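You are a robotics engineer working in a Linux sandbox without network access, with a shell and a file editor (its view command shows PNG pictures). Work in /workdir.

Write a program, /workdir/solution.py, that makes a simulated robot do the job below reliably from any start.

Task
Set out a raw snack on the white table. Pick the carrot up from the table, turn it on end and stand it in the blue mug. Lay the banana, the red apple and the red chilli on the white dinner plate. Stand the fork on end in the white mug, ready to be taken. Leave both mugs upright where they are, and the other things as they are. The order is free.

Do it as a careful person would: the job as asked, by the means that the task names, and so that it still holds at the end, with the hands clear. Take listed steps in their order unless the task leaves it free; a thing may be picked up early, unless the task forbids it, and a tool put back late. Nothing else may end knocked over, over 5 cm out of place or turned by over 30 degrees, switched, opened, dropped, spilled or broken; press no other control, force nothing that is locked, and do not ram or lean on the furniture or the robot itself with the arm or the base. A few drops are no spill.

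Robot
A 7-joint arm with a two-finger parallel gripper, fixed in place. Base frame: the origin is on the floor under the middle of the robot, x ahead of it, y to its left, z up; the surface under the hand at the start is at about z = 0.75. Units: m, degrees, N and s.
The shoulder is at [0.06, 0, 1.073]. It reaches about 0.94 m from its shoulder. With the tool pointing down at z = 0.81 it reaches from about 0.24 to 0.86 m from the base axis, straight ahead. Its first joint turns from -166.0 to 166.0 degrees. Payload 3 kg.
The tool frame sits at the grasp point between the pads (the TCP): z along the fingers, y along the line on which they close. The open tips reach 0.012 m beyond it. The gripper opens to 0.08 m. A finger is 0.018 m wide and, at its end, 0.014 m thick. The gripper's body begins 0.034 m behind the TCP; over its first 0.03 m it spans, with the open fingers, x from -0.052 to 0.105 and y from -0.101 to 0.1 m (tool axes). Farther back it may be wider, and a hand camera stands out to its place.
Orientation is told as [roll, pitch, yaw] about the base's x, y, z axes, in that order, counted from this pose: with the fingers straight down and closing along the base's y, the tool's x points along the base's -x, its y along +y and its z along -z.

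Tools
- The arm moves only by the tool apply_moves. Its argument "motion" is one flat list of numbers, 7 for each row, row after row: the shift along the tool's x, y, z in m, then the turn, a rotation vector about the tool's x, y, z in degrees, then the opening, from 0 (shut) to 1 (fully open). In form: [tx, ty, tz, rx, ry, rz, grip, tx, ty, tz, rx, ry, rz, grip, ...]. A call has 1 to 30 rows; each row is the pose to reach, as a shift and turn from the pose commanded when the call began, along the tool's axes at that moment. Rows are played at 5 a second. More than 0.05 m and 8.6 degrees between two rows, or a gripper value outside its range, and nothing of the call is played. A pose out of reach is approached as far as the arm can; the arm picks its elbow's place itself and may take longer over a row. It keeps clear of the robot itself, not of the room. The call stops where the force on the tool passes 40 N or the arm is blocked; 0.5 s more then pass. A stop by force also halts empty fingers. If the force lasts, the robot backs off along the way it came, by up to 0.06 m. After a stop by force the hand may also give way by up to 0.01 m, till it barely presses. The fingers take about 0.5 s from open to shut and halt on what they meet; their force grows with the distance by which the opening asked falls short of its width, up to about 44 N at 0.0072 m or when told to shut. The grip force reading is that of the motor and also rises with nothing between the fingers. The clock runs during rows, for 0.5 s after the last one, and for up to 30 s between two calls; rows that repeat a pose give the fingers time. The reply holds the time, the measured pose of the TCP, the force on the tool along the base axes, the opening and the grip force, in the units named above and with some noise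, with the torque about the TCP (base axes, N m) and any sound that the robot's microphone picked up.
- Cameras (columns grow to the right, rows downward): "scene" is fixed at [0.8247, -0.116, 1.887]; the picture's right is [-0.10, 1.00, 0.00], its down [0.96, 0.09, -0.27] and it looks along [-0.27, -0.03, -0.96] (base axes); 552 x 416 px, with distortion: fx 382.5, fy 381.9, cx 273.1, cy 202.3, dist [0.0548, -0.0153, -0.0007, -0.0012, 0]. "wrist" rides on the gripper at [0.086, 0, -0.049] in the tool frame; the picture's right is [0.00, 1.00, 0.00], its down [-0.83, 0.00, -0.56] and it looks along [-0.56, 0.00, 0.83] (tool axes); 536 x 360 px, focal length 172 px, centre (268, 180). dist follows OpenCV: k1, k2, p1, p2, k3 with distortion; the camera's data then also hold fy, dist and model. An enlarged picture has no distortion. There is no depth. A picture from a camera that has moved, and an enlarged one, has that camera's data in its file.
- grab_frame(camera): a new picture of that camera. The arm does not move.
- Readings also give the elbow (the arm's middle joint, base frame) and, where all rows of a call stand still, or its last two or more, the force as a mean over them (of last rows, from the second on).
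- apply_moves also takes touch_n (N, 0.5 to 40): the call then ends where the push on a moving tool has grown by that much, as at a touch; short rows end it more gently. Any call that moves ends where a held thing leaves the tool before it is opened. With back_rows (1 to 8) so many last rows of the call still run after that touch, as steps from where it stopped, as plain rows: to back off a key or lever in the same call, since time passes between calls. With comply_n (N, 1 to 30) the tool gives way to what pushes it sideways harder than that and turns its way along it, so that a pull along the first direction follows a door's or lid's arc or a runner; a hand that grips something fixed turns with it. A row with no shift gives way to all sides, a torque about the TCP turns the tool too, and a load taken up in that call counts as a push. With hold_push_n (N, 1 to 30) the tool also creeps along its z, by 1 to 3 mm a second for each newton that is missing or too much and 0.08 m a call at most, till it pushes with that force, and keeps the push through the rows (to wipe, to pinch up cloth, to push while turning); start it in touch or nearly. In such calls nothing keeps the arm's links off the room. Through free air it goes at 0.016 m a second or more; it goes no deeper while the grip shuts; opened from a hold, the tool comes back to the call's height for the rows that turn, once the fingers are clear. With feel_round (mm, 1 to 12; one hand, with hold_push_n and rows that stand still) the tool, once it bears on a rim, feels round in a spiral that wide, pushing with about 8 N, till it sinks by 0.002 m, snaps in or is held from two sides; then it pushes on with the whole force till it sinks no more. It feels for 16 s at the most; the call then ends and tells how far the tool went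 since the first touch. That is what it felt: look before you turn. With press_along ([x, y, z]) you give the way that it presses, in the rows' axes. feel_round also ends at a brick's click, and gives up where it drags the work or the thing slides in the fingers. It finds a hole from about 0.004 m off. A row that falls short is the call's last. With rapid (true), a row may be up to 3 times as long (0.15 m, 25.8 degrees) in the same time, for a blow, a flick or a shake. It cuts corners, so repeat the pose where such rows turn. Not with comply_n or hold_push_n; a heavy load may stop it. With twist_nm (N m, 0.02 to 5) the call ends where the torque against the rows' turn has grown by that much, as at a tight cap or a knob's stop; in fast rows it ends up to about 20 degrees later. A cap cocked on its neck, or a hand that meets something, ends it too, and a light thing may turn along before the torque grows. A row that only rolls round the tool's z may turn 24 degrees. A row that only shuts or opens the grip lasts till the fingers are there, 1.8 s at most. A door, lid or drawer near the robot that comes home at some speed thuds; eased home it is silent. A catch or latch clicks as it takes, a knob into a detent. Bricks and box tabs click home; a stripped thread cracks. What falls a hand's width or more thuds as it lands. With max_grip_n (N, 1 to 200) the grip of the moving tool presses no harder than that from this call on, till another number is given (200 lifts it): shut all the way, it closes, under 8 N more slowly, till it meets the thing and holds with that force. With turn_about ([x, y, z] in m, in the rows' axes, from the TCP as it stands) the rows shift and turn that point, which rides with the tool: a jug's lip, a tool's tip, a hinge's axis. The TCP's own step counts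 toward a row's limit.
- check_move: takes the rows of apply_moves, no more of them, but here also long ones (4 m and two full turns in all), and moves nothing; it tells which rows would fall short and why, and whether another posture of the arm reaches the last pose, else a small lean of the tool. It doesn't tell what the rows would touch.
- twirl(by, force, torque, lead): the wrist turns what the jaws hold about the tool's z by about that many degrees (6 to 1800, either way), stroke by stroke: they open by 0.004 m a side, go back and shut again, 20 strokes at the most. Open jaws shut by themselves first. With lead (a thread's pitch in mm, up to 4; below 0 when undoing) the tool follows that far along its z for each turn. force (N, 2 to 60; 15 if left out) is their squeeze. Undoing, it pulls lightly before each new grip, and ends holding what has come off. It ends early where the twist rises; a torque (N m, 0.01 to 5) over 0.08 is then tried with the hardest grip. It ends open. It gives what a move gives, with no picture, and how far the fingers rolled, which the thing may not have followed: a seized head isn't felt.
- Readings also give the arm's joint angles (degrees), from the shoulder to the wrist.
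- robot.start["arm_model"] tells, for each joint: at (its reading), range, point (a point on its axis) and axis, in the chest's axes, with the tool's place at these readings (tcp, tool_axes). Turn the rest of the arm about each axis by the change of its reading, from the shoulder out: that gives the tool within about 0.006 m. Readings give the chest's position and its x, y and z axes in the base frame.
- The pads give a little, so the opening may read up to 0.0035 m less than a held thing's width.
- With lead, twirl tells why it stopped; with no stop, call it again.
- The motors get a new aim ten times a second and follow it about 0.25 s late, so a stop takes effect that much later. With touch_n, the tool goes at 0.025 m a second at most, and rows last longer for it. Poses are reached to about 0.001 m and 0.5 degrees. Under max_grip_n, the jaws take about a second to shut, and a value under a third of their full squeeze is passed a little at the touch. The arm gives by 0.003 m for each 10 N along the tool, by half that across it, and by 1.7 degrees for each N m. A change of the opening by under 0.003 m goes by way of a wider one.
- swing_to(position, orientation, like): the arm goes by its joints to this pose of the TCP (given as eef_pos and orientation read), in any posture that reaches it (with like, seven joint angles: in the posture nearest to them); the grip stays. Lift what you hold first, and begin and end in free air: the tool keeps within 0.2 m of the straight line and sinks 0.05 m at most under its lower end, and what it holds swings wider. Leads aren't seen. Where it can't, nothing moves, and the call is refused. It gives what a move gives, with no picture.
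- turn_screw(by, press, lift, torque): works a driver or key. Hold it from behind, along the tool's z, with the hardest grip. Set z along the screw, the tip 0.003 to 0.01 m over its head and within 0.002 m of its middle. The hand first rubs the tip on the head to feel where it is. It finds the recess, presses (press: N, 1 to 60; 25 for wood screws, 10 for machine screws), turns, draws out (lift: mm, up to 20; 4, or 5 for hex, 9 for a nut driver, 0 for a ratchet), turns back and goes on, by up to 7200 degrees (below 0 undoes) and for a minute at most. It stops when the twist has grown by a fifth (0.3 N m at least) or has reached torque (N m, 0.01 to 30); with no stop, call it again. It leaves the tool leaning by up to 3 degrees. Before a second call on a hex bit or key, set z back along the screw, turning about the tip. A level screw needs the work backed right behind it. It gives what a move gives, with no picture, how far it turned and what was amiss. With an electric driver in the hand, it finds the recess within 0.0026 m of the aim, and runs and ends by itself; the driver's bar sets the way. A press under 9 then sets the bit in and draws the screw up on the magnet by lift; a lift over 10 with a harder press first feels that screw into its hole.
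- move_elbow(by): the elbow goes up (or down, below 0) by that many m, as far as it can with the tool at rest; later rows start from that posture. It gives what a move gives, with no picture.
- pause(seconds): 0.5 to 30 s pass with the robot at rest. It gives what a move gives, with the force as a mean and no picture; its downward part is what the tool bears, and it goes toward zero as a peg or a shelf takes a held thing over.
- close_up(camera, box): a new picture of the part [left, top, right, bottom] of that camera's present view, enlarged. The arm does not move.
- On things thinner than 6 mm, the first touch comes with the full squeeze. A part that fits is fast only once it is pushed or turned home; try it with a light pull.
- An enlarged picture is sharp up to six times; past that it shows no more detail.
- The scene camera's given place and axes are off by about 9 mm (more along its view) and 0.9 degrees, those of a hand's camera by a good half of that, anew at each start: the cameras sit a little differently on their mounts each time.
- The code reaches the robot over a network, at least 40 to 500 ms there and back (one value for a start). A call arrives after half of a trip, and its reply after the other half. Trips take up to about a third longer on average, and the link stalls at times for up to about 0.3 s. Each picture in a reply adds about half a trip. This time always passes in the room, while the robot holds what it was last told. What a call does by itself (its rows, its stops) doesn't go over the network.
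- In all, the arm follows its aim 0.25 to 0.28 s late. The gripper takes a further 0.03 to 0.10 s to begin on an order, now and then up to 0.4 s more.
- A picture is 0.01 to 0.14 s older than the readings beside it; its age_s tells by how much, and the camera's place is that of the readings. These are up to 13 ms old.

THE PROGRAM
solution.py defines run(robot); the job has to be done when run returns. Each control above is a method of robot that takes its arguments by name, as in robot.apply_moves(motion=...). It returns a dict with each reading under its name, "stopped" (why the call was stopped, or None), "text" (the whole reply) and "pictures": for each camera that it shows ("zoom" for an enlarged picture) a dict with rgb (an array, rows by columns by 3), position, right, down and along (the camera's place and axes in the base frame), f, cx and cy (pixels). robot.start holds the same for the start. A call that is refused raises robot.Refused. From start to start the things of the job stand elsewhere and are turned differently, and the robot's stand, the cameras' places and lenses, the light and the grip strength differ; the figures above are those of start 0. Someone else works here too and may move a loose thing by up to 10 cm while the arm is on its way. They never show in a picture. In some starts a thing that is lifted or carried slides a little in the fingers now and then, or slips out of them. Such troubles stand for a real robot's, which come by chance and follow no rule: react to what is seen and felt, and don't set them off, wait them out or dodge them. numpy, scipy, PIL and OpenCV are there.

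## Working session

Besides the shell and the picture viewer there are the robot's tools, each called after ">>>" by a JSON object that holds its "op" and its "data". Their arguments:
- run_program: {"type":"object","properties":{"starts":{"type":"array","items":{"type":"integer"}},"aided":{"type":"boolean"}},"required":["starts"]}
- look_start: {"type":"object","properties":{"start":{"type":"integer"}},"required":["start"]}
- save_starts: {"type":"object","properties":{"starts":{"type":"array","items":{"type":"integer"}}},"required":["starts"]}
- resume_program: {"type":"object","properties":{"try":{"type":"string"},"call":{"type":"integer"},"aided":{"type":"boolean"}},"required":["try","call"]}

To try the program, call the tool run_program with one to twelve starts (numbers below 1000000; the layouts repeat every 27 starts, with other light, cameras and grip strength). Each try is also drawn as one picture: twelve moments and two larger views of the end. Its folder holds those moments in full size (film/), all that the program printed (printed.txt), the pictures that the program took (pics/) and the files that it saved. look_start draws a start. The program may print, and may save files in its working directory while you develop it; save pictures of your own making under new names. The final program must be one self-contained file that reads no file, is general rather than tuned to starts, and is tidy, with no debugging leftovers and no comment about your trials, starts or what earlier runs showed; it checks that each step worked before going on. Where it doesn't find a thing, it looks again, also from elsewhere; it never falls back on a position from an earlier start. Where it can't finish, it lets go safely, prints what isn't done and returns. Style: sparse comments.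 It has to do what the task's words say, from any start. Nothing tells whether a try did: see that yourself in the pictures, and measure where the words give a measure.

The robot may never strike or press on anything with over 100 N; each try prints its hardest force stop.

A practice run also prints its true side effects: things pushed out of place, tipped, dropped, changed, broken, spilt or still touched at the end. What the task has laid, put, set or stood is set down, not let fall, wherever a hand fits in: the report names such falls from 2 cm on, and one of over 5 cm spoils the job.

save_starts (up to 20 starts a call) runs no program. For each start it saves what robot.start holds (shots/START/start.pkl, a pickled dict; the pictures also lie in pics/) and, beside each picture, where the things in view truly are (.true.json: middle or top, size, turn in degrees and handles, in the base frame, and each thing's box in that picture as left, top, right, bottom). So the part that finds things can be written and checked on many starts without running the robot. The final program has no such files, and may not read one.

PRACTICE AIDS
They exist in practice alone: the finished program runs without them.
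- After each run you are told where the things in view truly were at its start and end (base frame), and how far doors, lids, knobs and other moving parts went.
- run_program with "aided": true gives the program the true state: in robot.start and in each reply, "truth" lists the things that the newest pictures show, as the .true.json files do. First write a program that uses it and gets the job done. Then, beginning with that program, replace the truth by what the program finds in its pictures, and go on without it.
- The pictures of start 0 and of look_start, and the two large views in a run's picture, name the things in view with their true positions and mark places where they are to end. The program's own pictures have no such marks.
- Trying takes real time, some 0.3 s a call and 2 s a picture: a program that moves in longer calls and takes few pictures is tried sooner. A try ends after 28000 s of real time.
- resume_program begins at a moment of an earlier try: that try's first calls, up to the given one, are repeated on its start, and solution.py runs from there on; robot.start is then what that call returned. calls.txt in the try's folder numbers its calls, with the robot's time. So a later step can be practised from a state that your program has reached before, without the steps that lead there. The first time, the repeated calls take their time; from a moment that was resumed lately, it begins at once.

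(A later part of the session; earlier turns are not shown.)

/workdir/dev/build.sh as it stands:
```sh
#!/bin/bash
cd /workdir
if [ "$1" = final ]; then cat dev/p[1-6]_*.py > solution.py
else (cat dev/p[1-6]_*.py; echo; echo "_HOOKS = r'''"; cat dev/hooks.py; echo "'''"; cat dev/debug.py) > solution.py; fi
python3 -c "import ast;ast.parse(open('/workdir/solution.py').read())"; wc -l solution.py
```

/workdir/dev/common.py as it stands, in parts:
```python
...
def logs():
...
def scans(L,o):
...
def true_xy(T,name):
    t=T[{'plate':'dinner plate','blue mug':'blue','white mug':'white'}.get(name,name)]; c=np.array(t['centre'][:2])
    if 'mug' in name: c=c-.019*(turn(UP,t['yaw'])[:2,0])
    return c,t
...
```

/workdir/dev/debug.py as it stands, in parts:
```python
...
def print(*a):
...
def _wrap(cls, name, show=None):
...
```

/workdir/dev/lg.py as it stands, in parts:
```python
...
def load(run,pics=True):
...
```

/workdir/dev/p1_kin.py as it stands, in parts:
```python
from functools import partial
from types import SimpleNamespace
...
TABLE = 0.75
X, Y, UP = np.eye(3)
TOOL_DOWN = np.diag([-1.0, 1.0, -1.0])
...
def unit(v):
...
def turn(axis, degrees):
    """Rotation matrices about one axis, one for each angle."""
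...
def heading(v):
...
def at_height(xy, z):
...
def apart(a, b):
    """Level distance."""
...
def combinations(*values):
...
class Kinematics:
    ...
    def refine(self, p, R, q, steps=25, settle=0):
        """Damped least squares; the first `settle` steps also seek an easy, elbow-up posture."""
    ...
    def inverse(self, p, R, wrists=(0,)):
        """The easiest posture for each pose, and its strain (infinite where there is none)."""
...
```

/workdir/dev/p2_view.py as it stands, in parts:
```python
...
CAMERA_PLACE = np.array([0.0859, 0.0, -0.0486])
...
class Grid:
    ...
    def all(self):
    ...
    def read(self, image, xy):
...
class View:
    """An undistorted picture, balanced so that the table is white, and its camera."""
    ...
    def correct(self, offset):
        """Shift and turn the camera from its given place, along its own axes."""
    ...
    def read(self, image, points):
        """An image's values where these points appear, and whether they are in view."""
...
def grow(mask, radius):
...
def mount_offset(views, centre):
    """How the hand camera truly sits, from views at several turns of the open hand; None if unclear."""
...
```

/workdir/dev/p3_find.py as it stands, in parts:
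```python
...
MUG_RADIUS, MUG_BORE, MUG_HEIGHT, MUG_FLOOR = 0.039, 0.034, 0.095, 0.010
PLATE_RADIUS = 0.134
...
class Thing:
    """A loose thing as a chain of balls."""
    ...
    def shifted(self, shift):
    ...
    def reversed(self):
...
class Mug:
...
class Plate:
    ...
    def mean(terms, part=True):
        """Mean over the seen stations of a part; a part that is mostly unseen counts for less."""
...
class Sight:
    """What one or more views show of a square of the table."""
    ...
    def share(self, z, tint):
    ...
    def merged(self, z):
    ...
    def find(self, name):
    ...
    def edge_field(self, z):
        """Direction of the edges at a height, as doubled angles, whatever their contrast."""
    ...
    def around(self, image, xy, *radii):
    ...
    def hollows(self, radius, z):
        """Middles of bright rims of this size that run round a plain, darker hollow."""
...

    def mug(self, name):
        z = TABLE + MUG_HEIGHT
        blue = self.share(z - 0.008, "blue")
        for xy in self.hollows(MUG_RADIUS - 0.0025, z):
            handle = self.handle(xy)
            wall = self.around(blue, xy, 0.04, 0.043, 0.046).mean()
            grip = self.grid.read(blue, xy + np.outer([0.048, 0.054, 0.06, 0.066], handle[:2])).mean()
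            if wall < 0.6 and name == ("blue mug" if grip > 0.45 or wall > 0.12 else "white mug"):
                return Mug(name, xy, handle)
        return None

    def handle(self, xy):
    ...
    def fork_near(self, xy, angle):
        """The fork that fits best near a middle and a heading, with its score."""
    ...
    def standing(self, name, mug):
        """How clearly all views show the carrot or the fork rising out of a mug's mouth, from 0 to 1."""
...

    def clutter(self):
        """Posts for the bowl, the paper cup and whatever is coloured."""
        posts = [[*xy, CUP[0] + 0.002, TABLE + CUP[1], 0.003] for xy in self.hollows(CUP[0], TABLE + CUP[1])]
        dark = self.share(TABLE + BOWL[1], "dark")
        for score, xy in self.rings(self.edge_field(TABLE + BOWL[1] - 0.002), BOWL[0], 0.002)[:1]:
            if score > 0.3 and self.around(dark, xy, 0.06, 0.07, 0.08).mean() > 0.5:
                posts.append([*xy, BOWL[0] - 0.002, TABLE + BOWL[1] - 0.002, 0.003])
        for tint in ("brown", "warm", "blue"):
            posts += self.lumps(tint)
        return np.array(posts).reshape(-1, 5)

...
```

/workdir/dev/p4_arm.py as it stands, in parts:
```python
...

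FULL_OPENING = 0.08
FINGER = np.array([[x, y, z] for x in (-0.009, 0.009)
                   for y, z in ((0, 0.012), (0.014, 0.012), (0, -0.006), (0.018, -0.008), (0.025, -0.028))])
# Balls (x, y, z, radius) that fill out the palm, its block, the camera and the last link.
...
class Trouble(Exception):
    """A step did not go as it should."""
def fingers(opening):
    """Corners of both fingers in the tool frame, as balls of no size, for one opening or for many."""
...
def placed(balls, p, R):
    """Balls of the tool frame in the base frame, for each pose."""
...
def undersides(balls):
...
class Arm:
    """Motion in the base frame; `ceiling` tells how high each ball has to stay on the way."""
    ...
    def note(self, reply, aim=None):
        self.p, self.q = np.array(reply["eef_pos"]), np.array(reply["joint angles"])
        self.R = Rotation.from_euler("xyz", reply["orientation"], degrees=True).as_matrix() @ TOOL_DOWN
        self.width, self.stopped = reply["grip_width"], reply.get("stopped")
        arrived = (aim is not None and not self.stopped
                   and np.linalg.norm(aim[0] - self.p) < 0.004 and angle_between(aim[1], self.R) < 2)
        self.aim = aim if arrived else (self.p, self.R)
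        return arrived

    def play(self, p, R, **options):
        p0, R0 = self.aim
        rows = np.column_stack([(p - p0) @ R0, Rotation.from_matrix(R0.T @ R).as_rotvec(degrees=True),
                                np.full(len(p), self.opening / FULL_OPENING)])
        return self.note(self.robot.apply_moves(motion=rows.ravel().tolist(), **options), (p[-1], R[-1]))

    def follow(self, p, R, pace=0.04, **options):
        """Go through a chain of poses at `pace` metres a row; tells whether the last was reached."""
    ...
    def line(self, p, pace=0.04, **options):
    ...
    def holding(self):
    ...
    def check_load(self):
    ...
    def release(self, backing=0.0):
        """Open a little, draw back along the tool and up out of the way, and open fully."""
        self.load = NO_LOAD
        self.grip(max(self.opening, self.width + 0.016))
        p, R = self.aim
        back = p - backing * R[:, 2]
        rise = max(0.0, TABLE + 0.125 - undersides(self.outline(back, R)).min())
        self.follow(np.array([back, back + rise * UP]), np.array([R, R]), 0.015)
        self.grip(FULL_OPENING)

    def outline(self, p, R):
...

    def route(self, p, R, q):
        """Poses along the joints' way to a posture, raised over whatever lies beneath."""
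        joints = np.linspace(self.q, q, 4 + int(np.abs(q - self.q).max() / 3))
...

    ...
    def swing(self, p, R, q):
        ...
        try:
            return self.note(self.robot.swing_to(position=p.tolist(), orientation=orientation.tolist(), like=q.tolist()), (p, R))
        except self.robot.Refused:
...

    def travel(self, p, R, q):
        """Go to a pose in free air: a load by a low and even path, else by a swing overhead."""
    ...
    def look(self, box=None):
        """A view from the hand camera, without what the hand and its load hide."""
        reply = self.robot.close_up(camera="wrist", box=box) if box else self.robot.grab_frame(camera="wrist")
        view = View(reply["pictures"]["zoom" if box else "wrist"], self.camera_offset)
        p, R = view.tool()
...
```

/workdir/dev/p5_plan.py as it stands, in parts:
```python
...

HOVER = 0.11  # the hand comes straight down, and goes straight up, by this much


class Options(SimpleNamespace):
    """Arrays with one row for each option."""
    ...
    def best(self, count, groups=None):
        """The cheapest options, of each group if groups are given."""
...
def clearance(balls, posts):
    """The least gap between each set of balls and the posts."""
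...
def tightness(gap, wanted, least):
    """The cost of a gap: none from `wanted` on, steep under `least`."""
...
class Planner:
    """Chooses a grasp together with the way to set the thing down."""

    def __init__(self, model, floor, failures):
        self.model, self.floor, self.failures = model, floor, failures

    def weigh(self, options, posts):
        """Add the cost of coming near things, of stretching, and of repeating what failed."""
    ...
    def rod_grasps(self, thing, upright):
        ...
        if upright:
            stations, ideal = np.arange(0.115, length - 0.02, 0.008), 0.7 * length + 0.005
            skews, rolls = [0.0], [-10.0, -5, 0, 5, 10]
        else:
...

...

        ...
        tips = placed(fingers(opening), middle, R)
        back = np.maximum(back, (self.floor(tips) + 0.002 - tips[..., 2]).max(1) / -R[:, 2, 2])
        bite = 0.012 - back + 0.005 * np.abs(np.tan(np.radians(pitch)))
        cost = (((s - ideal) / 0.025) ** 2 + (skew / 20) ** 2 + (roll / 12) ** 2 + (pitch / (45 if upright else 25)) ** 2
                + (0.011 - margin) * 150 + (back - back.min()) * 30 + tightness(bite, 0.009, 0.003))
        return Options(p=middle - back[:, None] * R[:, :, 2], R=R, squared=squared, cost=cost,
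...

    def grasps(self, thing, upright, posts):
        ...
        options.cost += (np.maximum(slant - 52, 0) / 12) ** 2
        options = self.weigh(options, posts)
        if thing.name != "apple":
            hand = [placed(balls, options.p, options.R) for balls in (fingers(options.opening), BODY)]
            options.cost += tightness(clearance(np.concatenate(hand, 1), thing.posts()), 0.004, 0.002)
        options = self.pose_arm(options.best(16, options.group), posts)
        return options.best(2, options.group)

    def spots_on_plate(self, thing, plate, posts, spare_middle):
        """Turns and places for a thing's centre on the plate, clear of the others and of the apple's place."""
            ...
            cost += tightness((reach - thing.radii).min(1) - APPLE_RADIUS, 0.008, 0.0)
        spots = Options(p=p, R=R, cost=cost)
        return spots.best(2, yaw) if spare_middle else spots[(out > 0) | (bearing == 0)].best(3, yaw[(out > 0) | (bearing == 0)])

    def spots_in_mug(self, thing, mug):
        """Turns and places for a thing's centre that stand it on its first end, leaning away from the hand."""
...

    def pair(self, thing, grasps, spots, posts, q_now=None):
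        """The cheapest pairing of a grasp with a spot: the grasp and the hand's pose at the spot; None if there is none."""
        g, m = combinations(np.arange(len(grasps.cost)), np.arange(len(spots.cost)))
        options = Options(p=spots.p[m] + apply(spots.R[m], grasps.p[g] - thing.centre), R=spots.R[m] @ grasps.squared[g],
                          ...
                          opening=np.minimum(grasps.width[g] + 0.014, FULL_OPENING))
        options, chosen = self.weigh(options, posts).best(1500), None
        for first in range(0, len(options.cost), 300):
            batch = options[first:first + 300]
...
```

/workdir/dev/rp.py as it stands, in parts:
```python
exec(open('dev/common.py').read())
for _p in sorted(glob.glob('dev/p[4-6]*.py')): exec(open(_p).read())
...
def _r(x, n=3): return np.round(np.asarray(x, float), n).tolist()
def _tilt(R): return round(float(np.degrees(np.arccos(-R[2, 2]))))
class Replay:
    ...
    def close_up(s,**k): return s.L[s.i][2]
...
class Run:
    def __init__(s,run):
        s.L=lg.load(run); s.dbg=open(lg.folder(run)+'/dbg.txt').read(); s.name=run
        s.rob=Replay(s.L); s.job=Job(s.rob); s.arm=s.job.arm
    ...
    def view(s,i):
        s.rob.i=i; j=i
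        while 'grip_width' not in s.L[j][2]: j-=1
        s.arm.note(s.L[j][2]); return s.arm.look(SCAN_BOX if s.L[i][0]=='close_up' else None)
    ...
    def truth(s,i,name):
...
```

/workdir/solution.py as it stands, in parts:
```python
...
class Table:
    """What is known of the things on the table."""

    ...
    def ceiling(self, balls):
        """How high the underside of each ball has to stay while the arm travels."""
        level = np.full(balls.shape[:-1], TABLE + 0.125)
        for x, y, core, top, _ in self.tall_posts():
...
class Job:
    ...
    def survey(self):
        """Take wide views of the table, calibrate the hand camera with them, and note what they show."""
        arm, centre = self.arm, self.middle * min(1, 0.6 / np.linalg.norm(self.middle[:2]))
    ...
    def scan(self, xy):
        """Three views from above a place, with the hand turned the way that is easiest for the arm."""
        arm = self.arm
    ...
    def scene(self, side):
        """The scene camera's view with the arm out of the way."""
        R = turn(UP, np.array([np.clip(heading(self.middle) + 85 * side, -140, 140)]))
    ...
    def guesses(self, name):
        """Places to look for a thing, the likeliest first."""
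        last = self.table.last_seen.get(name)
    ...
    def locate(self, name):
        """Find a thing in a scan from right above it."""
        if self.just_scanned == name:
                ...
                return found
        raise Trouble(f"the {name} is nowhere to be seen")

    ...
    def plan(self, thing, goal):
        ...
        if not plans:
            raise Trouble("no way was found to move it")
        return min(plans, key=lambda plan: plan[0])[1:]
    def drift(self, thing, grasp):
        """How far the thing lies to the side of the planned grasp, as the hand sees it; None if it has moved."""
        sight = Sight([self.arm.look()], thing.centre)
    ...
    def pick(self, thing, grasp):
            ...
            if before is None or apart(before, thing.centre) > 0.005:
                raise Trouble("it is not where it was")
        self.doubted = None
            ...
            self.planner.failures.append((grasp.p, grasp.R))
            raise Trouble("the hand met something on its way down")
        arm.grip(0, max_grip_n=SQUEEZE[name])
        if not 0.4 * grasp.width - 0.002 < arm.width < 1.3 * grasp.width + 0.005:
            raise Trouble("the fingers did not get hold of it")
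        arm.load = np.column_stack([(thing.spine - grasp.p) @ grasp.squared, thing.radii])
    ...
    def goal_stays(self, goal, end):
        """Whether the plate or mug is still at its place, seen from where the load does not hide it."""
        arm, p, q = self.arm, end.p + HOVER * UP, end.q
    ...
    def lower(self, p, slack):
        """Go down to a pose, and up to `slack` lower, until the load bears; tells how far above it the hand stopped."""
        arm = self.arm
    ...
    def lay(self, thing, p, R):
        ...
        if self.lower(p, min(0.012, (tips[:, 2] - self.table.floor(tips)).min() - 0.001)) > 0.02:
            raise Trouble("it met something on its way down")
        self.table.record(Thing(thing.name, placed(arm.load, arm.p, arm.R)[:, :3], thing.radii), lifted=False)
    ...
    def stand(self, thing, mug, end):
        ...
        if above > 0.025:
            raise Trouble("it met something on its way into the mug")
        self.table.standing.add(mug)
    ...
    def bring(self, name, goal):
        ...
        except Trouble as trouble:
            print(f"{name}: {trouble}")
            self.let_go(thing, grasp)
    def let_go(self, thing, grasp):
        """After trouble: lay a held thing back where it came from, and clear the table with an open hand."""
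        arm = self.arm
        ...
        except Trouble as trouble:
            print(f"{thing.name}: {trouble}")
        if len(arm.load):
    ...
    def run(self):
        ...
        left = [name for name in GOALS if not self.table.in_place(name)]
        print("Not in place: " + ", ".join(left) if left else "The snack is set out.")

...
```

```bash
cd /workdir && python3 - <<'E'
import re
def sub(f,a,b):
    s=open(f).read(); assert s.count(a)==1,(f,a,s.count(a)); open(f,'w').write(s.replace(a,b))
f='dev/p3_find.py'
sub(f,'''    def mug(self, name):
        z = TABLE + MUG_HEIGHT
        blue = self.share(z - 0.008, "blue")
        for xy in self.hollows(MUG_RADIUS - 0.0025, z):
            handle = self.handle(xy)
            wall = self.around(blue, xy, 0.04, 0.043, 0.046).mean()
            grip = self.grid.read(blue, xy + np.outer([0.048, 0.054, 0.06, 0.066], handle[:2])).mean()
            if wall < 0.6 and name == ("blue mug" if grip > 0.45 or wall > 0.12 else "white mug"):
                return Mug(name, xy, handle)
        return None
''','''    def mugs(self):
        return self.hollows(MUG_RADIUS - 0.0025, TABLE + MUG_HEIGHT)

    def mug(self, name):
        z = TABLE + MUG_HEIGHT - 0.006
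        blue = self.share(z, "blue")
        for xy in self.mugs():
            handle = self.handle(xy)
            wall = self.around(blue, xy, 0.039, 0.041, 0.043, 0.045)
            grip = self.grid.read(blue, xy + np.outer([0.048, 0.054, 0.06, 0.066], handle[:2])).mean()
            if wall.mean() < 0.7 and name == ("blue mug" if grip > 0.45 or wall.max(0).mean() > 0.08 else "white mug"):
                return Mug(name, xy, handle)
        return None
''')
sub(f,'''    def clutter(self):''','''    def bare(self, points):
        """Whether plain, white table shows round these points."""
        flat = self.merged(TABLE)
        return self.grid.read(~grow((flat.min(2) < 0.68) | (np.ptp(flat, axis=2) > 0.15), 0.02 / self.grid.step), points)

    def clutter(self):''')
f='dev/p5_plan.py'
sub(f,'''            stations, ideal = np.arange(0.115, length - 0.02, 0.008), 0.7 * length + 0.005
''','''            # The fork arches up near its neck, where the pads get the deepest hold of it.
            stations, ideal = np.arange(0.104, length - 0.02, 0.006), 0.106 if thing.name == "fork" else 0.122
''')
sub(f,'''self.floor(tips) + 0.002 - tips''','''self.floor(tips) + 0.0012 - tips''')
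sub(f,'''        bite = 0.012 - back + 0.005 * np.abs(np.tan(np.radians(pitch)))
''','''        bite = 0.012 - back + 0.003 * np.abs(np.tan(np.radians(pitch)))
''')
sub(f,'''tightness(bite, 0.009, 0.003))''','''2 * tightness(bite, 0.012, 0.003))''')
sub(f,'''        spots = Options(p=p, R=R, cost=cost)
        return spots.best(2, yaw) if spare_middle else spots[(out > 0) | (bearing == 0)].best(3, yaw[(out > 0) | (bearing == 0)])
''','''        cost[(out == 0) & (bearing > 0)] = np.inf
        return Options(p=p, R=R, cost=cost).best(3, yaw)

    def spots_on_table(self, thing, sight, posts):
        """Turns and places nearby for a long thing's centre, where it lies clear and across the arm's reach."""
        out, bearing, yaw = combinations([0.06, 0.1, 0.14, 0.18], np.arange(0.0, 360, 15), np.arange(0.0, 360, 15))
        R, p = turn(UP, yaw), thing.centre + out[:, None] * turn(UP, bearing)[:, :, 0]
        p[:, 2] -= np.median(self.floor(thing.spine)) - TABLE
        balls = placed(np.column_stack([thing.spine - thing.centre, thing.radii]), p, R)
        outward, axis = at_height(p - self.model.shoulder, 0), unit(balls[:, -1, :3] - balls[:, 0, :3])
        cost = ((np.linalg.norm(outward, axis=1) - 0.48) / 0.07) ** 2 + 4 * (axis * unit(outward)).sum(1) ** 2
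        cost += tightness(clearance(balls, posts), 0.07, 0.02)
        cost[~(sight.bare(balls) & (self.floor(balls) == TABLE)).all(1)] = np.inf
        return Options(p=p, R=R, cost=cost).best(3, yaw)
''')
sub(f,'''    def pair(self, thing, grasps, spots, posts, q_now=None):
        """The cheapest pairing of a grasp with a spot: the grasp and the hand's pose at the spot; None if there is none."""
''','''    def pair(self, thing, grasps, spots, posts):
        """The cheapest pairing of a grasp with a spot, as the hand's pose at that spot; None if there is none."""
        if not len(grasps.cost) or not len(spots.cost):
            return None
''')
sub(f,'''        options, chosen = self.weigh(options, posts).best(1500), None
''','''        options = self.weigh(options, posts)
        tips = placed(fingers(options.opening), options.p, options.R)
        options.cost += (np.maximum(self.floor(tips) - tips[..., 2], 0).max(1) / 0.007) ** 2
        options, chosen = options.best(1500), None
''')
E
cat > dev/p6_job.py <<'E'


# ---------------------------------------------------------------- the job

GOALS = {"banana": "plate", "chilli": "plate", "apple": "plate", "carrot": "blue mug", "fork": "white mug"}
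NAMES = ["plate", "blue mug", "white mug", *GOALS]
SQUEEZE = {"banana": 25, "chilli": 20, "apple": 30, "carrot": 40, "fork": 40}
SCAN_BOX, SCAN_HEIGHT = [89, 0, 447, 240], 0.39
SCAN_TILT = 23.0  # from the tool's z to the middle of the scan box
SCAN_STEPS = 0.06 * turn(UP, np.array([90.0, 210, 330]))[:, :, 0]
STANDING_TOP = {"blue mug": 0.18, "white mug": 0.205}
AWKWARD = 20  # a way into a mug that costs more is tried only after the thing has been laid more handily
TRIES = 6


class Table:
    """What is known of the things on the table."""

    def __init__(self):
        self.known, self.last_seen, self.clutter = {}, {}, {}
        self.standing = set()  # mugs in which something stands

    def floor(self, points):
        return self.known["plate"].floor(points) if "plate" in self.known else np.full(points.shape[:-1], TABLE)

    def tall_posts(self):
        posts = [[*self.known[mug].centre[:2], 0.075, TABLE + STANDING_TOP[mug], 0] for mug in self.standing]
        return np.array(posts).reshape(-1, 5)

    def ceiling(self, balls):
        """How high the underside of each ball has to stay while the arm travels."""
        level = np.full(balls.shape[:-1], TABLE + 0.125)
        for x, y, core, top, _ in self.tall_posts():
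            level = np.where(apart(balls, [x, y]) < balls[..., 3] + core + 0.03, np.maximum(level, top + 0.025), level)
        return level

    def posts(self, near, without):
        things = [thing.posts() for name, thing in self.known.items() if name != without]
        return np.vstack([self.clutter[near], self.tall_posts(), *things])

    def in_place(self, name):
        if GOALS[name] != "plate":
            return GOALS[name] in self.standing
        if name not in self.known or "plate" not in self.known:
            return False
        thing, middle = self.known[name], self.known["plate"].centre
        return apart(thing.centre, middle) < 0.085 and apart(thing.spine, middle).max() < PLATE_RADIUS

    def record(self, thing):
        self.known[thing.name], self.last_seen[thing.name] = thing, thing.centre

    def spot(self, sight, name):
        """Find a thing in a sight, and note it."""
        found = sight.find(name)
        if name in self.standing and any(apart(xy, self.known[name].centre) < 0.01 for xy in sight.mugs()):
            found = self.known[name]  # what stands in it may hide its colour and its handle
        if isinstance(found, Thing):
            found = found.shifted((np.median(self.floor(found.spine)) - TABLE) * UP)
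        if found:
            self.record(found)
        return found

    def study(self, sight, name):
        """Take in a scan that was aimed at one thing, with what is in it and round it; that thing, or None."""
        found = self.spot(sight, name)
        if found is None:
            return None
        for other in NAMES:
            old = self.known.get(other)
            if GOALS.get(other) == name == "plate":
                if not self.spot(sight, other) and self.in_place(other):
                    del self.known[other]
            elif GOALS.get(other) == name:
                self.standing.discard(name)
                if sight.standing(other, found) > 0.55:
                    self.standing.add(name)
            elif old and other not in (name, "fork") and apart(old.centre, found.centre) < 0.2:
                new = self.spot(sight, other)
                if new and other not in GOALS and apart(new.centre, old.centre) < 0.012:
                    self.record(old)
        clutter, own = sight.clutter(), np.vstack([thing.posts() for thing in self.known.values()])
        self.clutter[name] = clutter[~(apart(clutter[:, None], own[None]) < own[:, 2] + own[:, 4] + 0.006).any(1)]
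        return found


class Job:
    def __init__(self, robot):
        self.robot, self.table = robot, Table()
        self.arm = Arm(robot, self.table.ceiling)
        self.planner = Planner(self.arm.model, self.table.floor)
        scene = robot.start["pictures"]["scene"]
        position, along = np.array(scene["position"]), np.array(scene["along"])
        self.middle = position + along * (TABLE - position[2]) / along[2]
        self.sight = self.just_scanned = self.doubted = None
        self.fallen = set()

    def survey(self):
        """Take wide views of the table, calibrate the hand camera with them, and note what they show."""
        arm, centre = self.arm, self.middle * min(1, 0.6 / np.linalg.norm(self.middle[:2]))
        yaw, tilt = np.array([[0.0, -60, -60, 60, 60], [34, 34, 4, 4, 34]])
        R = turn(UP, heading(centre) + 90 + yaw) @ TOOL_DOWN @ turn(Y, tilt)
        shifts = [[0, 0, 0], [0.06, 0.05, 0], [-0.06, 0.05, 0.04], [0.05, -0.07, 0], [-0.05, -0.05, 0.04]]
        p = at_height(centre, TABLE + 0.38) + shifts - R @ CAMERA_PLACE
        views = []
        for pose in zip(p, R, arm.model.inverse(p, R)[0]):
            arm.travel(*pose)
            views.append(arm.look())
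        offset = mount_offset(views, centre)
        if offset is not None:
            arm.camera_offset = offset
        for view in views:
            view.correct(arm.camera_offset)
        sight = Sight(views, self.middle, wide=True)
        for name in NAMES:
            self.table.spot(sight, name)

    def scan(self, xy):
        """Three views from above a place, with the hand turned the way that is easiest for the arm."""
        arm = self.arm
        yaw, lean = combinations(np.arange(0.0, 360, 30), [0.0, 12, 24, 36])
        leaning = turn(np.cross(at_height(xy - arm.model.shoulder, 0), UP), lean)
        R = leaning @ turn(UP, yaw) @ TOOL_DOWN @ turn(Y, SCAN_TILT)
        gaze = R @ turn(Y, -SCAN_TILT)[:, 2]
        p = at_height(xy, TABLE) + gaze * SCAN_HEIGHT / gaze[:, 2:] - R @ CAMERA_PLACE
        q, strain = map(np.array, zip(*[arm.model.inverse(p + step, R) for step in SCAN_STEPS]))
        cost = lean / 8 + strain.mean(0) + np.abs(q[0] - arm.q).max(1) / 100 + np.ptp(q, axis=0).max(1) / 50
        k, views = cost.argmin(), []
        if not np.isfinite(cost[k]):
            return None
        arm.travel(p[k] + SCAN_STEPS[0], R[k], q[0, k])
        for step in SCAN_STEPS:
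            if views:
                arm.line(p[k] + step)
            views.append(arm.look(SCAN_BOX))
        return Sight(views, xy)

    def scene(self, side):
        """The scene camera's view with the arm out of the way."""
        R = turn(UP, np.array([np.clip(heading(self.middle) + 85 * side, -140, 140)]))
        p, R = R @ [0.42, 0, TABLE + 0.38], R @ TOOL_DOWN
        self.arm.travel(p[0], R[0], self.arm.model.inverse(p, R)[0][0])
        height, width = self.robot.start["pictures"]["scene"]["rgb"].shape[:2]
        picture = self.robot.close_up(camera="scene", box=[0, 0, width, height])["pictures"]["zoom"]
        return Sight([View(picture)], self.middle, wide=True)

    def guesses(self, name):
        """Places to look for a thing, the likeliest first."""
        last = self.table.last_seen.get(name)
        if last is not None:
            yield last
        for side in (-1, 1) if heading(self.middle) > 0 else (1, -1):
            thing = self.scene(side).find(name)
            if thing:
                yield thing.centre
        out, bearing = combinations([0.42, 0.72], heading(self.middle) + np.array([-48, -24, 0, 24, 48]))
        places = out[:, None] * turn(UP, bearing)[:, :, 0]
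        yield from places[np.argsort(apart(places, self.middle if last is None else last))]

    def locate(self, name):
        """Find a thing in a scan from right above it."""
        if self.just_scanned == name:
            return self.table.known[name]
        self.just_scanned = None
        for xy in self.guesses(name):
            for _ in range(3):
                self.sight = self.scan(xy)
                found = self.sight and self.table.study(self.sight, name)
                if not found:
                    break
                if apart(found.centre, xy) < 0.07:
                    self.just_scanned = name
                    return found
                xy = found.centre
        raise Trouble(f"the {name} is nowhere to be seen")

    def ending(self, thing, grasps, goal):
        """The best of some grasps, with the hand's pose for setting the thing down at its goal, or else nearby."""
        posts = self.table.posts(goal.name if goal else thing.name, thing.name)
        if goal is None:
            spots = self.planner.spots_on_table(thing, self.sight, posts)
        elif goal.name == "plate":
            spare_middle = thing.name != "apple" and not self.table.in_place("apple")
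            spots = self.planner.spots_on_plate(thing, goal, posts, spare_middle)
        else:
            spots = self.planner.spots_in_mug(thing, goal)
        return self.planner.pair(thing, grasps, spots, posts)

    def plan(self, thing, goal):
        """The cheapest move of a thing; its goal is None where it had better be laid more handily first."""
        def move(thing, goal, extra=0.0):
            grasps = self.planner.grasps(thing, isinstance(goal, Mug), self.table.posts(thing.name, thing.name))
            end = self.ending(thing, grasps, goal)
            return [Move(end.cost + extra, thing, grasps[end.grasp], goal, end)] if end else []

        moves = move(thing, goal)
        if thing.name == "carrot":
            moves += move(thing.reversed(), goal, 3.0)
        if isinstance(goal, Mug) and all(m.cost > AWKWARD for m in moves):
            moves += move(thing, None, AWKWARD / 2)
        if not moves:
            raise Trouble("no way was found to move it")
        return min(moves, key=lambda m: m.cost)

    def drift(self, thing, grasp):
        """How far the thing lies to the side of the planned grasp, as the hand sees it; None if it has moved."""
        sight, axis = Sight([self.arm.look()], thing.centre), unit(thing.spine[-1] - thing.spine[0])
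        if thing.name == "fork":
            score, seen = sight.fork_near((thing.spine[0] + thing.spine[-1])[:2] / 2, heading(axis))
            seen = seen if score > 0.6 else None
        else:
            seen = sight.find(thing.name)
        if seen is None or apart(seen.centre, thing.centre) > 0.02:
            return None
        if np.linalg.norm(np.cross(unit(seen.spine[-1] - seen.spine[0]), axis)) > 0.2:
            return None
        side = unit(at_height(grasp.R[:, 1], 0))
        shift = (seen.centre - thing.centre) @ side
        return side * shift if abs(shift) < 0.008 else None

    def pick(self, thing, grasp):
        arm, name = self.arm, thing.name
        arm.travel(grasp.p + HOVER * UP, grasp.R, grasp.q)
        shift = self.drift(thing, grasp)
        # A fresh scan that shows it at the same place again outweighs this slanting view.
        if shift is None and (self.doubted is None or apart(self.doubted, thing.centre) > 0.005):
            self.doubted = thing.centre
            raise Trouble("it is not where it was")
        self.doubted = None
        p = grasp.p + shift if name == "apple" and shift is not None else grasp.p
        arm.grip(grasp.opening)
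        arm.follow(p + np.outer([HOVER - 0.02, 0], UP), np.array([grasp.R] * 2), 0.01, touch_n=4)
        if np.linalg.norm(arm.p - p) > 0.004:
            self.planner.failures.append((grasp.p, grasp.R))
            raise Trouble("the hand met something on its way down")
        arm.grip(0, max_grip_n=SQUEEZE[name])
        if not 0.5 * grasp.width - 0.002 < arm.width < 1.3 * grasp.width + 0.005:
            raise Trouble("the fingers did not get hold of it")
        arm.load = np.column_stack([(thing.spine - grasp.p) @ grasp.squared, thing.radii])
        del self.table.known[name]
        arm.line(p + HOVER * UP, 0.02)
        arm.check_load()

    def goal_stays(self, goal, end):
        """Whether the plate or mug is still at its place, seen from where the load does not hide it."""
        arm, p, q = self.arm, end.p + HOVER * UP, end.q
        if isinstance(goal, Mug):
            side, back = unit(at_height(end.R[:, 1], 0)), -unit(at_height(end.R[:, 2], 0))
            ps = p + np.array([[0.12, 0.09], [-0.12, 0.09], [0.16, 0.0], [-0.16, 0.0]]) @ [side, back]
            qs, ok = arm.model.refine(ps, np.array([end.R] * 4), np.array([q] * 4))
            k = np.argmin(np.where(ok, arm.model.strain(qs), 99) + [0, 0, 1, 1] + apart(ps, arm.p))
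            p, q = ps[k], qs[k]
        arm.travel(p, end.R, q)
        sight = Sight([arm.look()], goal.centre)
        radius = MUG_RADIUS - 0.0025 if isinstance(goal, Mug) else PLATE_RADIUS
        rings = sight.rings(sight.edge_field(goal.centre[2]), radius, 0.0025)
        near = [(score, xy) for score, xy in rings if apart(xy, goal.centre) < 0.07]
        return bool(near) and apart(near[0][1], goal.centre) < 0.01 and near[0][0] > 0.6 * rings[0][0]

    def carry(self, move):
        """Bring the load over its goal, wherever that now is; the hand's pose for setting it down."""
        goal, end = move.goal, move.end
        for _ in range(3):
            if goal is None or self.goal_stays(goal, end):
                break
            before, goal = goal, self.locate(goal.name)
            self.just_scanned = None
            end = self.ending(move.thing, move.grasp[None], goal)
            if end is None or end.cost > move.end.cost + AWKWARD:
                raise Trouble("it cannot be set down with this hold")
            if apart(before.centre, goal.centre) < 0.005:
                break
        self.arm.travel(end.p + HOVER * UP, end.R, end.q)
        return end

    def lower(self, p, slack):
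        """Go down to a pose, and up to `slack` lower, until the load bears; tells how far above it the hand stopped."""
        arm = self.arm
        if arm.line(p + 0.025 * UP, 0.01, touch_n=2.5):
            arm.line(p - slack * UP, 0.002, touch_n=1.5)
        arm.check_load()
        return arm.p[2] - p[2]

    def lay(self, thing, end):
        arm = self.arm
        tips = placed(fingers(arm.width + 0.016), end.p, end.R)
        if self.lower(end.p, min(0.012, (tips[:, 2] - self.table.floor(tips)).min() - 0.001)) > 0.02:
            raise Trouble("it met something on its way down")
        self.table.record(Thing(thing.name, placed(arm.load, arm.p, arm.R)[:, :3], thing.radii))
        self.fallen.discard(thing.name)
        arm.release()

    def stand(self, thing, mug, end):
        if self.lower(end.p, 0.012) > 0.025:
            raise Trouble("it met something on its way into the mug")
        self.table.standing.add(mug.name)
        self.table.last_seen[thing.name] = self.arm.p
        self.arm.release(backing=0.05)

    def bring(self, name, goal):
        thing = self.locate(name)
        self.just_scanned = None
        move = self.plan(thing, goal)
        try:
            self.pick(move.thing, move.grasp)
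            end = self.carry(move)
            if isinstance(move.goal, Mug):
                self.stand(move.thing, goal, end)
            else:
                self.lay(move.thing, end)
        except (Trouble, self.robot.Refused) as trouble:
            print(f"{name}: {trouble}")
            self.let_go(move.thing, move.grasp)

    def let_go(self, thing, grasp):
        """After trouble: lay a held thing back where it came from, and clear the table with an open hand."""
        arm = self.arm
        try:
            if arm.holding():
                arm.line(arm.cleared(arm.p, arm.R), 0.02)
                arm.travel(grasp.p + HOVER * UP, grasp.R, grasp.q)
                return self.lay(thing, grasp)
        except (Trouble, self.robot.Refused) as trouble:
            print(f"{thing.name}: {trouble}")
        if len(arm.load):
            self.fallen.add(thing.name)
            self.table.last_seen[thing.name] = placed(arm.load, arm.p, arm.R)[:, :3].mean(0)
        arm.release()

    def settle(self, name):
        """Bring a thing to its place, until a scan of that place shows it there; what fell on the plate is laid anew."""
        for tries_left in range(TRIES, -1, -1):
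            goal = self.locate(GOALS[name])
            if not tries_left or self.table.in_place(name) and (name not in self.fallen or isinstance(goal, Mug)):
                break
            self.bring(name, goal)

    def run(self):
        steps = [self.survey, partial(self.locate, "white mug"), partial(self.locate, "blue mug")]
        for step in steps + [partial(self.settle, name) for name in GOALS] * 2:
            try:
                step()
            except (Trouble, self.robot.Refused) as trouble:
                print(f"Put off: {trouble}")
        left = [name for name in GOALS if not self.table.in_place(name)]
        print("Not done: " + ", ".join(left) if left else "The snack is set out.")


def run(robot):
    Job(robot).run()
E
python3 - <<'E'
def sub(f,a,b):
    s=open(f).read(); assert s.count(a)==1,(f,a,s.count(a)); open(f,'w').write(s.replace(a,b))
sub('/workdir/dev/p1_kin.py','from functools','from collections import namedtuple\nfrom functools')
f='/workdir/dev/p5_plan.py'
sub(f,'''by this much

''','''by this much
Move = namedtuple("Move", "cost thing grasp goal end")

''')
sub(f,'''    def __init__(self, model, floor, failures):
        self.model, self.floor, self.failures = model, floor, failures''','''    def __init__(self, model, floor):
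        self.model, self.floor, self.failures = model, floor, []''')
f='/workdir/dev/p4_arm.py'
sub(f,'''        rise = max(0.0, TABLE + 0.125 - undersides(self.outline(back, R)).min())
        self.follow(np.array([back, back + rise * UP]), np.array([R, R]), 0.015)
''','''        self.follow(np.array([back, self.cleared(back, R)]), np.array([R, R]), 0.015)
''')
sub(f,'''    def route(self''','''    def cleared(self, p, R):
        """The place straight above at which the hand and its load are over all low things."""
        return p + max(0.0, CLEAR - undersides(self.outline(p, R)).min()) * UP

    def route(self''')
sub(f,'''FULL_OPENING = 0.08
''','''FULL_OPENING = 0.08
CLEAR = TABLE + 0.125  # above the mugs and the cup
''')
sub('/workdir/dev/p6_job.py','np.full(balls.shape[:-1], TABLE + 0.125)','np.full(balls.shape[:-1], CLEAR)')
E
cat > dev/hooks.py <<'E'
_wrap(Job,'survey',lambda s,r:(_r(s.arm.camera_offset*1000,1),[n for n in NAMES if n not in s.table.known]))
_wrap(Job,'scan'); _wrap(Job,'scene',lambda *a:'')
_wrap(Table,'study',lambda s,r,si,n:(n,r and _r(r.centre),sorted(s.standing),[k for k in GOALS if s.in_place(k)][-1:]))
_wrap(Job,'plan',lambda s,r,t,g:(t.name,'rev' if r.thing is not t else '' if r.goal else 'ASIDE','g',_r(r.grasp.cost,1),_r(r.grasp.p),'tilt',_tilt(r.grasp.R),int(r.grasp.group),'open',_r(r.grasp.opening),'end',_r(r.end.cost,1),_r(r.end.p),_tilt(r.end.R),np.int32(r.end.q).tolist()))
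_wrap(Job,'drift',lambda s,r,t,g:(t.name,r is not None))
_wrap(Job,'pick',lambda s,r,t,g:(t.name,'w',s.arm.width,_r(g.width)))
_wrap(Job,'goal_stays',lambda s,r,g,e:(g.name,r))
_wrap(Job,'carry')
_wrap(Job,'lower',lambda s,r,*a:(_r(r,4),s.arm.width,s.arm.stopped is not None))
_wrap(Job,'lay');_wrap(Job,'stand');_wrap(Job,'let_go')
_wrap(Arm,'swing'); _wrap(Arm,'glide'); _wrap(Arm,'line'); _wrap(Arm,'grip'); _wrap(Arm,'release')
_g=Arm.grip
def _grip(s,opening,**k):
    if opening==0: _px.grab_frame(camera='wrist')
    return _g(s,opening,**k)
Arm.grip=_grip
E
cat > dev/t_plan.py <<'E'
exec(open('dev/rp.py').read())
offs=pickle.load(open('dev/offs.pkl','rb'))
only=[a for a in sys.argv[1:] if a in GOALS] or list(GOALS)
for n,L in logs():
    if str(n) not in sys.argv[1:] and 'all' not in sys.argv: continue
    S=scans(L,offs[n]); T=truth(n); keys=list(S)
    job=Job(SimpleNamespace(start=pickle.load(open(f'shots/{n}/start.pkl','rb'))))
    SS={name:Sight(S[k],true_xy(T,name)[0]) for name,k in zip(['carrot','blue mug','banana','plate','apple','chilli','fork','white mug'],keys)}
    for name in NAMES: job.table.spot(SS[name],name)
    for name in NAMES: job.table.study(SS[name],name)
    for name,g in GOALS.items():
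        if name not in only:
            if g!='plate': job.table.standing.add(g)
            continue
        t0=time.time(); t=job.table.known[name]; job.sight=SS[name]
        try: _,w,gr,goal,e=job.plan(t,job.table.known[g])
        except Trouble as x: print(n,name,x); continue
        ld=(w.spine-gr.p)@gr.squared; k=np.argmin(np.linalg.norm(ld,axis=1))
        print(n,name,'rev' if w is not t else '' if goal else 'ASIDE','grasp',_r(gr.cost,1),_r(gr.p),'s',_r((gr.p-w.spine[0])@unit(w.spine[-1]-w.spine[0])),'grp',gr.group,'end',_r(e.cost,1),_r(e.p-at_height(job.table.known[g].centre,0)),_tilt(e.R),[int(x) for x in e.q],round(time.time()-t0,1))
        ly=placed(np.column_stack([ld,w.radii]),e.p,e.R)
        if g=='plate': job.table.known[name]=Thing(name,ly[:,:3],w.radii)
        else: job.table.standing.add(g); del job.table.known[name]
E
python3 dev/t_plan.py all fork; python3 dev/t_plan.py 0 11 20
```

```text
0 fork  grasp 4.3 [0.367, -0.215, 0.767] s 0.105 grp 14.0 end 6.4 [-0.001, 0.017, 0.866] 71 [-44, 43, 2, 79, 51, 107, -136] 1.5
5 fork  grasp 4.5 [0.287, -0.214, 0.768] s 0.107 grp 28.0 end 7.3 [0.001, 0.016, 0.869] 57 [-31, 10, 0, 124, 42, 88, -142] 1.7
10 fork  grasp 0.9 [0.534, 0.037, 0.766] s 0.105 grp 21.0 end 3.1 [0.0, 0.018, 0.866] 64 [1, 46, 7, 75, 65, 68, -115] 1.8
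11 fork  grasp 6.6 [0.847, 0.257, 0.77] s 0.108 grp 179972.0 end 8.4 [0.002, -0.014, 0.87] 58 [20, 50, -6, 66, -59, 65, -66] 1.3
12 fork  grasp 1.0 [0.573, 0.212, 0.766] s 0.105 grp 21.0 end 4.1 [-0.017, 0.005, 0.866] 64 [23, 30, 1, 97, 36, 105, -147] 3.3
14 fork  grasp 2.7 [0.29, 0.169, 0.766] s 0.108 grp 42.0 end 4.7 [-0.009, 0.015, 0.869] 43 [3, 0, 0, 136, 39, 72, -138] 2.1
2 fork ASIDE grasp 1.7 [0.325, -0.166, 0.765] s 0.075 grp 180014.0 end 2.5 [-0.069, -0.314, 0.765] 14 [-26, 11, 3, 136, -25, 35, -65] 4.0
20 fork ASIDE grasp 1.7 [0.168, -0.268, 0.766] s 0.075 grp 180021.0 end 2.5 [0.147, -0.053, 0.766] 21 [-79, 8, -4, 140, 32, 41, 49] 3.2
23 fork  grasp 0.6 [0.296, -0.309, 0.765] s 0.105 grp 14.0 end 3.2 [0.013, 0.013, 0.866] 71 [-96, 26, 1, 106, 39, 107, -150] 2.5
25 fork  grasp 0.9 [0.39, -0.432, 0.766] s 0.105 grp 21.0 end 3.6 [0.0, 0.018, 0.866] 64 [-48, 31, 1, 95, 39, 104, -145] 1.8
0 banana  grasp 1.4 [0.719, 0.03, 0.765] s 0.068 grp -7.0 end 4.6 [0.036, -0.054, 0.785] 7 [15, -1, -1, 153, 7, 22, -32] 1.1
0 chilli  grasp 5.1 [0.898, 0.095, 0.766] s 0.046 grp 180028.0 end 9.1 [-0.054, 0.0, 0.773] 28 [29, -1, 4, 152, -34, 48, -37] 1.3
0 apple  grasp 0.0 [0.639, -0.447, 0.788] s 0.0 grp 2000.0 end 0.7 [-0.002, 0.007, 0.799] 0 [23, -4, 0, 151, 0, 32, 45] 1.2
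0 carrot  grasp 2.5 [0.353, -0.161, 0.768] s 0.116 grp 179986.0 end 3.4 [-0.011, -0.02, 0.876] 53 [7, 19, 0, 109, -35, 93, -39] 3.4
0 fork  grasp 2.9 [0.358, -0.214, 0.766] s 0.114 grp 35.0 end 4.7 [0.005, 0.018, 0.875] 50 [-40, 29, 1, 95, 44, 83, -129] 1.9
11 banana  grasp 1.7 [0.58, -0.23, 0.766] s 0.067 grp 180021.0 end 5.7 [-0.061, -0.022, 0.785] 21 [-21, 55, 0, 63, -19, 46, -125] 1.5
11 chilli  grasp 5.2 [0.427, -0.45, 0.766] s 0.049 grp 35.0 end 11.0 [-0.005, 0.071, 0.785] 35 [-16, 59, -7, 58, 46, 48, 99] 1.3
11 apple  grasp 2.0 [0.575, 0.223, 0.787] s 0.0 grp 970.0 end 6.9 [0.002, 0.005, 0.798] 30 [-22, 62, 0, 52, 22, 40, -43] 0.9
11 carrot rev grasp 6.5 [0.879, -0.06, 0.765] s 0.13 grp 14.0 end 9.2 [-0.0, 0.027, 0.892] 61 [-20, 44, 2, 72, 54, 90, -120] 2.3
11 fork  grasp 6.6 [0.847, 0.257, 0.77] s 0.108 grp 179972.0 end 8.4 [0.002, -0.014, 0.87] 58 [20, 50, -6, 66, -59, 65, -66] 1.5
20 banana  grasp 1.5 [0.43, -0.67, 0.765] s 0.067 grp -14.0 end 4.5 [-0.054, -0.037, 0.785] 14 [-30, 27, 0, 112, -9, 27, 27] 1.7
20 chilli  grasp 2.3 [0.621, -0.542, 0.763] s 0.058 grp 0.0 end 5.1 [0.012, 0.054, 0.779] 0 [-21, 34, 0, 96, 0, 48, -33] 1.8
20 apple  grasp 0.9 [0.15, -0.813, 0.788] s 0.0 grp 1980.0 end 1.8 [0.006, -0.002, 0.799] 20 [-30, 37, 0, 87, 23, 59, -110] 0.7
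20 carrot  grasp 0.2 [0.429, -0.254, 0.764] s 0.127 grp 179993.0 end 0.9 [0.023, 0.023, 0.885] 61 [-79, 33, 1, 90, 46, 97, 43] 3.8
20 fork ASIDE grasp 1.7 [0.168, -0.268, 0.766] s 0.075 grp 180021.0 end 2.5 [0.147, -0.053, 0.766] 21 [-79, 8, -4, 140, 32, 41, 49] 3.2
```

```bash
cd /workdir && sed -i 's/^AWKWARD = 20 /AWKWARD = 2000 /' dev/p6_job.py && python3 dev/t_plan.py 2 fork; python3 dev/t_plan.py 2; sed -i 's/^AWKWARD = 2000 /AWKWARD = 20 /' dev/p6_job.py
cat > dev/sm.py <<'E'
# terse summary of runs: anomalies only
exec(open('dev/common.py').read())
import re, lg
def _r(x, n=3): return np.round(np.asarray(x, float), n).tolist()
def names(T):
    D={}
    for t in T:
        k=t['name']
        if k in('carrot','banana','apple','chilli','fork','dinner plate'): D[k]=t
        if k=='mug': D['mug%d'%('mug0' in D)]=t
    return D
for a in sys.argv[1:]:
  for d in sorted(glob.glob(f'runs/{int(a):03d}_start*'),key=lambda d:int(d.split('start')[1])):
    run=f"{a}:{d.split('start')[1]}"; L=lg.load(run,False); dbg=open(d+'/dbg.txt').read().split('\n'); ev=[]
    for l in dbg:
        m=re.match(r' *\[(\d+)\]',l); i=int(m.group(1)) if m else (ev[-1][0] if ev and 0 else None)
        if m: last=i
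        odd=(not m and l and 'snack' not in l) or 'STOP' in l or 'SOUND' in l or 'None' in l or 'False)' in l and 'lower' not in l or ' scene' in l or "'rev'" in l or 'ASIDE' in l
        odd=odd or ('survey' in l and '[])' not in l) or ('plan' in l and float(re.search(r"'end', ([\d.]+)",l).group(1))>12)
        odd=odd or ('lower' in l and abs(float(re.search(r"lower \(([-\d.]+)",l).group(1)))>.011)
        if odd: ev.append((last,re.sub(r't=\S+ (cpu=\S+ )?','',l.strip())[:170]))
    prev={}; hold=None; ref=None; p=R=None
    for i,(n,kw,r,tag) in enumerate(L):
        if not isinstance(r,dict) or not r.get('truth'): continue
        if 'eef_pos' in r: p=np.array(r['eef_pos']); R=Rotation.from_euler('xyz',r['orientation'],degrees=True).as_matrix()@TOOL_DOWN; w=r['grip_width']
        D=names(r['truth'])
        if 'mug1' not in D: D.pop('mug0',None)
        if kw.get('max_grip_n') and w>.002:
            hold=min((k for k in D if 'mug' not in k and 'plate' not in k),key=lambda k:np.linalg.norm(D[k]['centre']-p),default=None); ref=None
        for k,t in D.items():
            c=np.array(t['centre'])
            if k==hold:
                h=(c-p)@R
                if 'release' in tag or w<.002: 
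                    if 'release' in tag and 'grip' in tag and n=='apply_moves' and k in prev and prev[k][2]-c[2]>.012: ev.append((i,f'  fall {k} {_r(prev[k]-c)}'))
                    hold=None
                elif ref is not None and np.linalg.norm(h-ref)>.0035 and k!='banana': ev.append((i,f'  slide {k} {np.int32(np.round((h-ref)*1000)).tolist()} {tag[-22:]}'))
                ref=h
            elif k in prev and np.linalg.norm(c-prev[k])>(.004 if 'release' not in tag or 'mug' in k or 'plate' in k else .03): ev.append((i,f'  MOVED {k} {np.int32((c-prev[k])*1000).tolist()} {tag[-22:]} hand {int(np.linalg.norm(prev[k]-pp)*1000)}->{int(np.linalg.norm(prev[k]-p)*1000)}'))
            prev[k]=c
        pp=p
    fin={}
    for l in L:
        if isinstance(l[2],dict) and l[2].get('truth'): fin.update(names(l[2]['truth']))
    print('==',run,'calls',len(L),'tilts',[fin[k]['tilt'] for k in('carrot','fork') if k in fin],dbg[-2][:40])
    for i,e in sorted(ev,key=lambda e:e[0]): print('  ',e if e[0]=='[' else f'({i}) {e}')
E
python3 dev/sm.py 9 | grep -v "blue mug', None"; dev/build.sh
```

```text
2 fork  grasp 5.4 [0.302, -0.181, 0.764] s 0.103 grp -7.0 end 52.5 [-0.024, 0.024, 0.854] 74 [-5, 34, 1, 97, 42, 110, -147] 2.0
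2 banana  grasp 2.2 [0.719, 0.331, 0.765] s 0.067 grp 0.0 end 5.3 [0.036, -0.054, 0.784] 0 [43, 20, 0, 118, 0, 40, 4] 1.5
2 chilli  grasp 5.4 [0.782, 0.43, 0.766] s 0.067 grp 179979.0 end 8.9 [-0.039, 0.048, 0.781] 21 [46, 36, 12, 91, -12, 74, -187] 1.2
2 apple  grasp 0.0 [0.804, 0.063, 0.788] s 0.0 grp 0.0 end 0.7 [-0.005, -0.005, 0.799] 0 [49, 20, 0, 116, 0, 42, -92] 0.9
2 carrot  grasp 0.5 [0.424, 0.264, 0.766] s 0.122 grp 28.0 end 1.2 [0.025, 0.014, 0.881] 40 [0, 15, 22, 129, -8, -3, -2] 3.3
2 fork  grasp 5.4 [0.302, -0.181, 0.764] s 0.103 grp -7.0 end 52.5 [-0.024, 0.024, 0.854] 74 [-5, 34, 1, 97, 42, 110, -147] 2.2
== 9:1 calls 208 tilts [53, 61] The snack is set out.
   [46] goal_stays (True, [(0.37, 2), (0.2, 62), (0.17, 57)], ('held', [-21.0, -28.0, -6.0], 'tilt', None, 'model', 1.0, None, 0.878))
   [47] carry (0.0247, ('held', [-21.0, -28.0, -6.0], 'tilt', None, 'model', 1.0, None, 0.878))
   (50)   fall banana [-0.002, 0.001, 0.012]
   (180)   fall fork [-0.001, -0.004, 0.013]
== 9:3 calls 235 tilts [53, 60] The snack is set out.
   [43] goal_stays (True, [(0.45, 1), (0.17, 54), (0.16, 46)], ('held', [-22.0, -27.0, -9.0], 'tilt', None, 'model', 0.0, None, 0.878))
   [44] carry (0.0248, ('held', [-22.0, -27.0, -9.0], 'tilt', None, 'model', 0.0, None, 0.878))
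   (47)   fall banana [0.001, 0.004, 0.012]
   (98)   slide apple [1, 0, 4] carry/goal_stays/glide
   [169] STOP /carry/goal_stays/glide stopped in row 11: the held thing left the tool; the command p=[0.4277, -0.3369, 0.9068] w=0.0 F=[-0.7, 0.4, -1.3]
   [169] SOUND ['heard: thud']
   (169) fork: it slipped out of the fingers
   (207)   fall fork [-0.003, 0.002, 0.014]
== 9:9 calls 229 tilts [53, 60] The snack is set out.
   [45] goal_stays (True, [(0.45, 1), (0.14, 75), (0.14, 60)], ('held', [22.0, 27.0, -3.0], 'tilt', None, 'model', 0.0, None, 0.88))
   [46] carry (0.0268, ('held', [24.0, 27.0, -2.0], 'tilt', None, 'model', 0.0, None, 0.88))
   (49)   fall banana [0.001, 0.004, 0.012]
   [170] STOP /carry/goal_stays/glide stopped in row 8: the held thing left the tool; the commande p=[0.4137, 0.197, 0.9264] w=0.0 F=[1.2, -3.2, -0.5]
   [170] SOUND ['heard: thud']
   (170) fork: it slipped out of the fingers
   (201)   fall fork [0.0, -0.004, 0.015]
== 9:15 calls 397 tilts [53, 61] The snack is set out.
   [10] survey ([4.3, -4.5, 7.6, 0.3, 7.3, 4.1], ['white mug'])
   [12] scene
   [45] goal_stays (True, [(0.42, 2), (0.17, 48), (0.15, 101)], ('held', [-22.0, -27.0, -10.0], 'tilt', None, 'model', 0.0, None, 0.88))
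   [46] carry (0.0246, ('held', [-22.0, -27.0, -9.0], 'tilt', None, 'model', 0.0, None, 0.88))
   (49)   fall banana [0.002, 0.004, 0.013]
   [64] plan ('chilli', '', 'g', 14.3, [0.865, 0.271, 0.767], 'tilt', 42, 180042, 'open', 0.033, 'end', 17.5, [0.298, 0.498, 0.785], 42, [72, 16, 0, 128, -65, 45, -51])
   [152] scene
   [154] scene
   (232) carrot: the blue mug is nowhere to be seen
   (247) fork: the fingers did not get hold of it
   (249)   MOVED fork [-22, 61, 0] /pick hand 121->35
   (276)   slide fork [5, -1, 1] /carry/glide
   (281)   fall fork [-0.003, -0.003, 0.014]
   [304] scene
   [306] scene
   (390) carrot: the blue mug is nowhere to be seen
1429 solution.py
```

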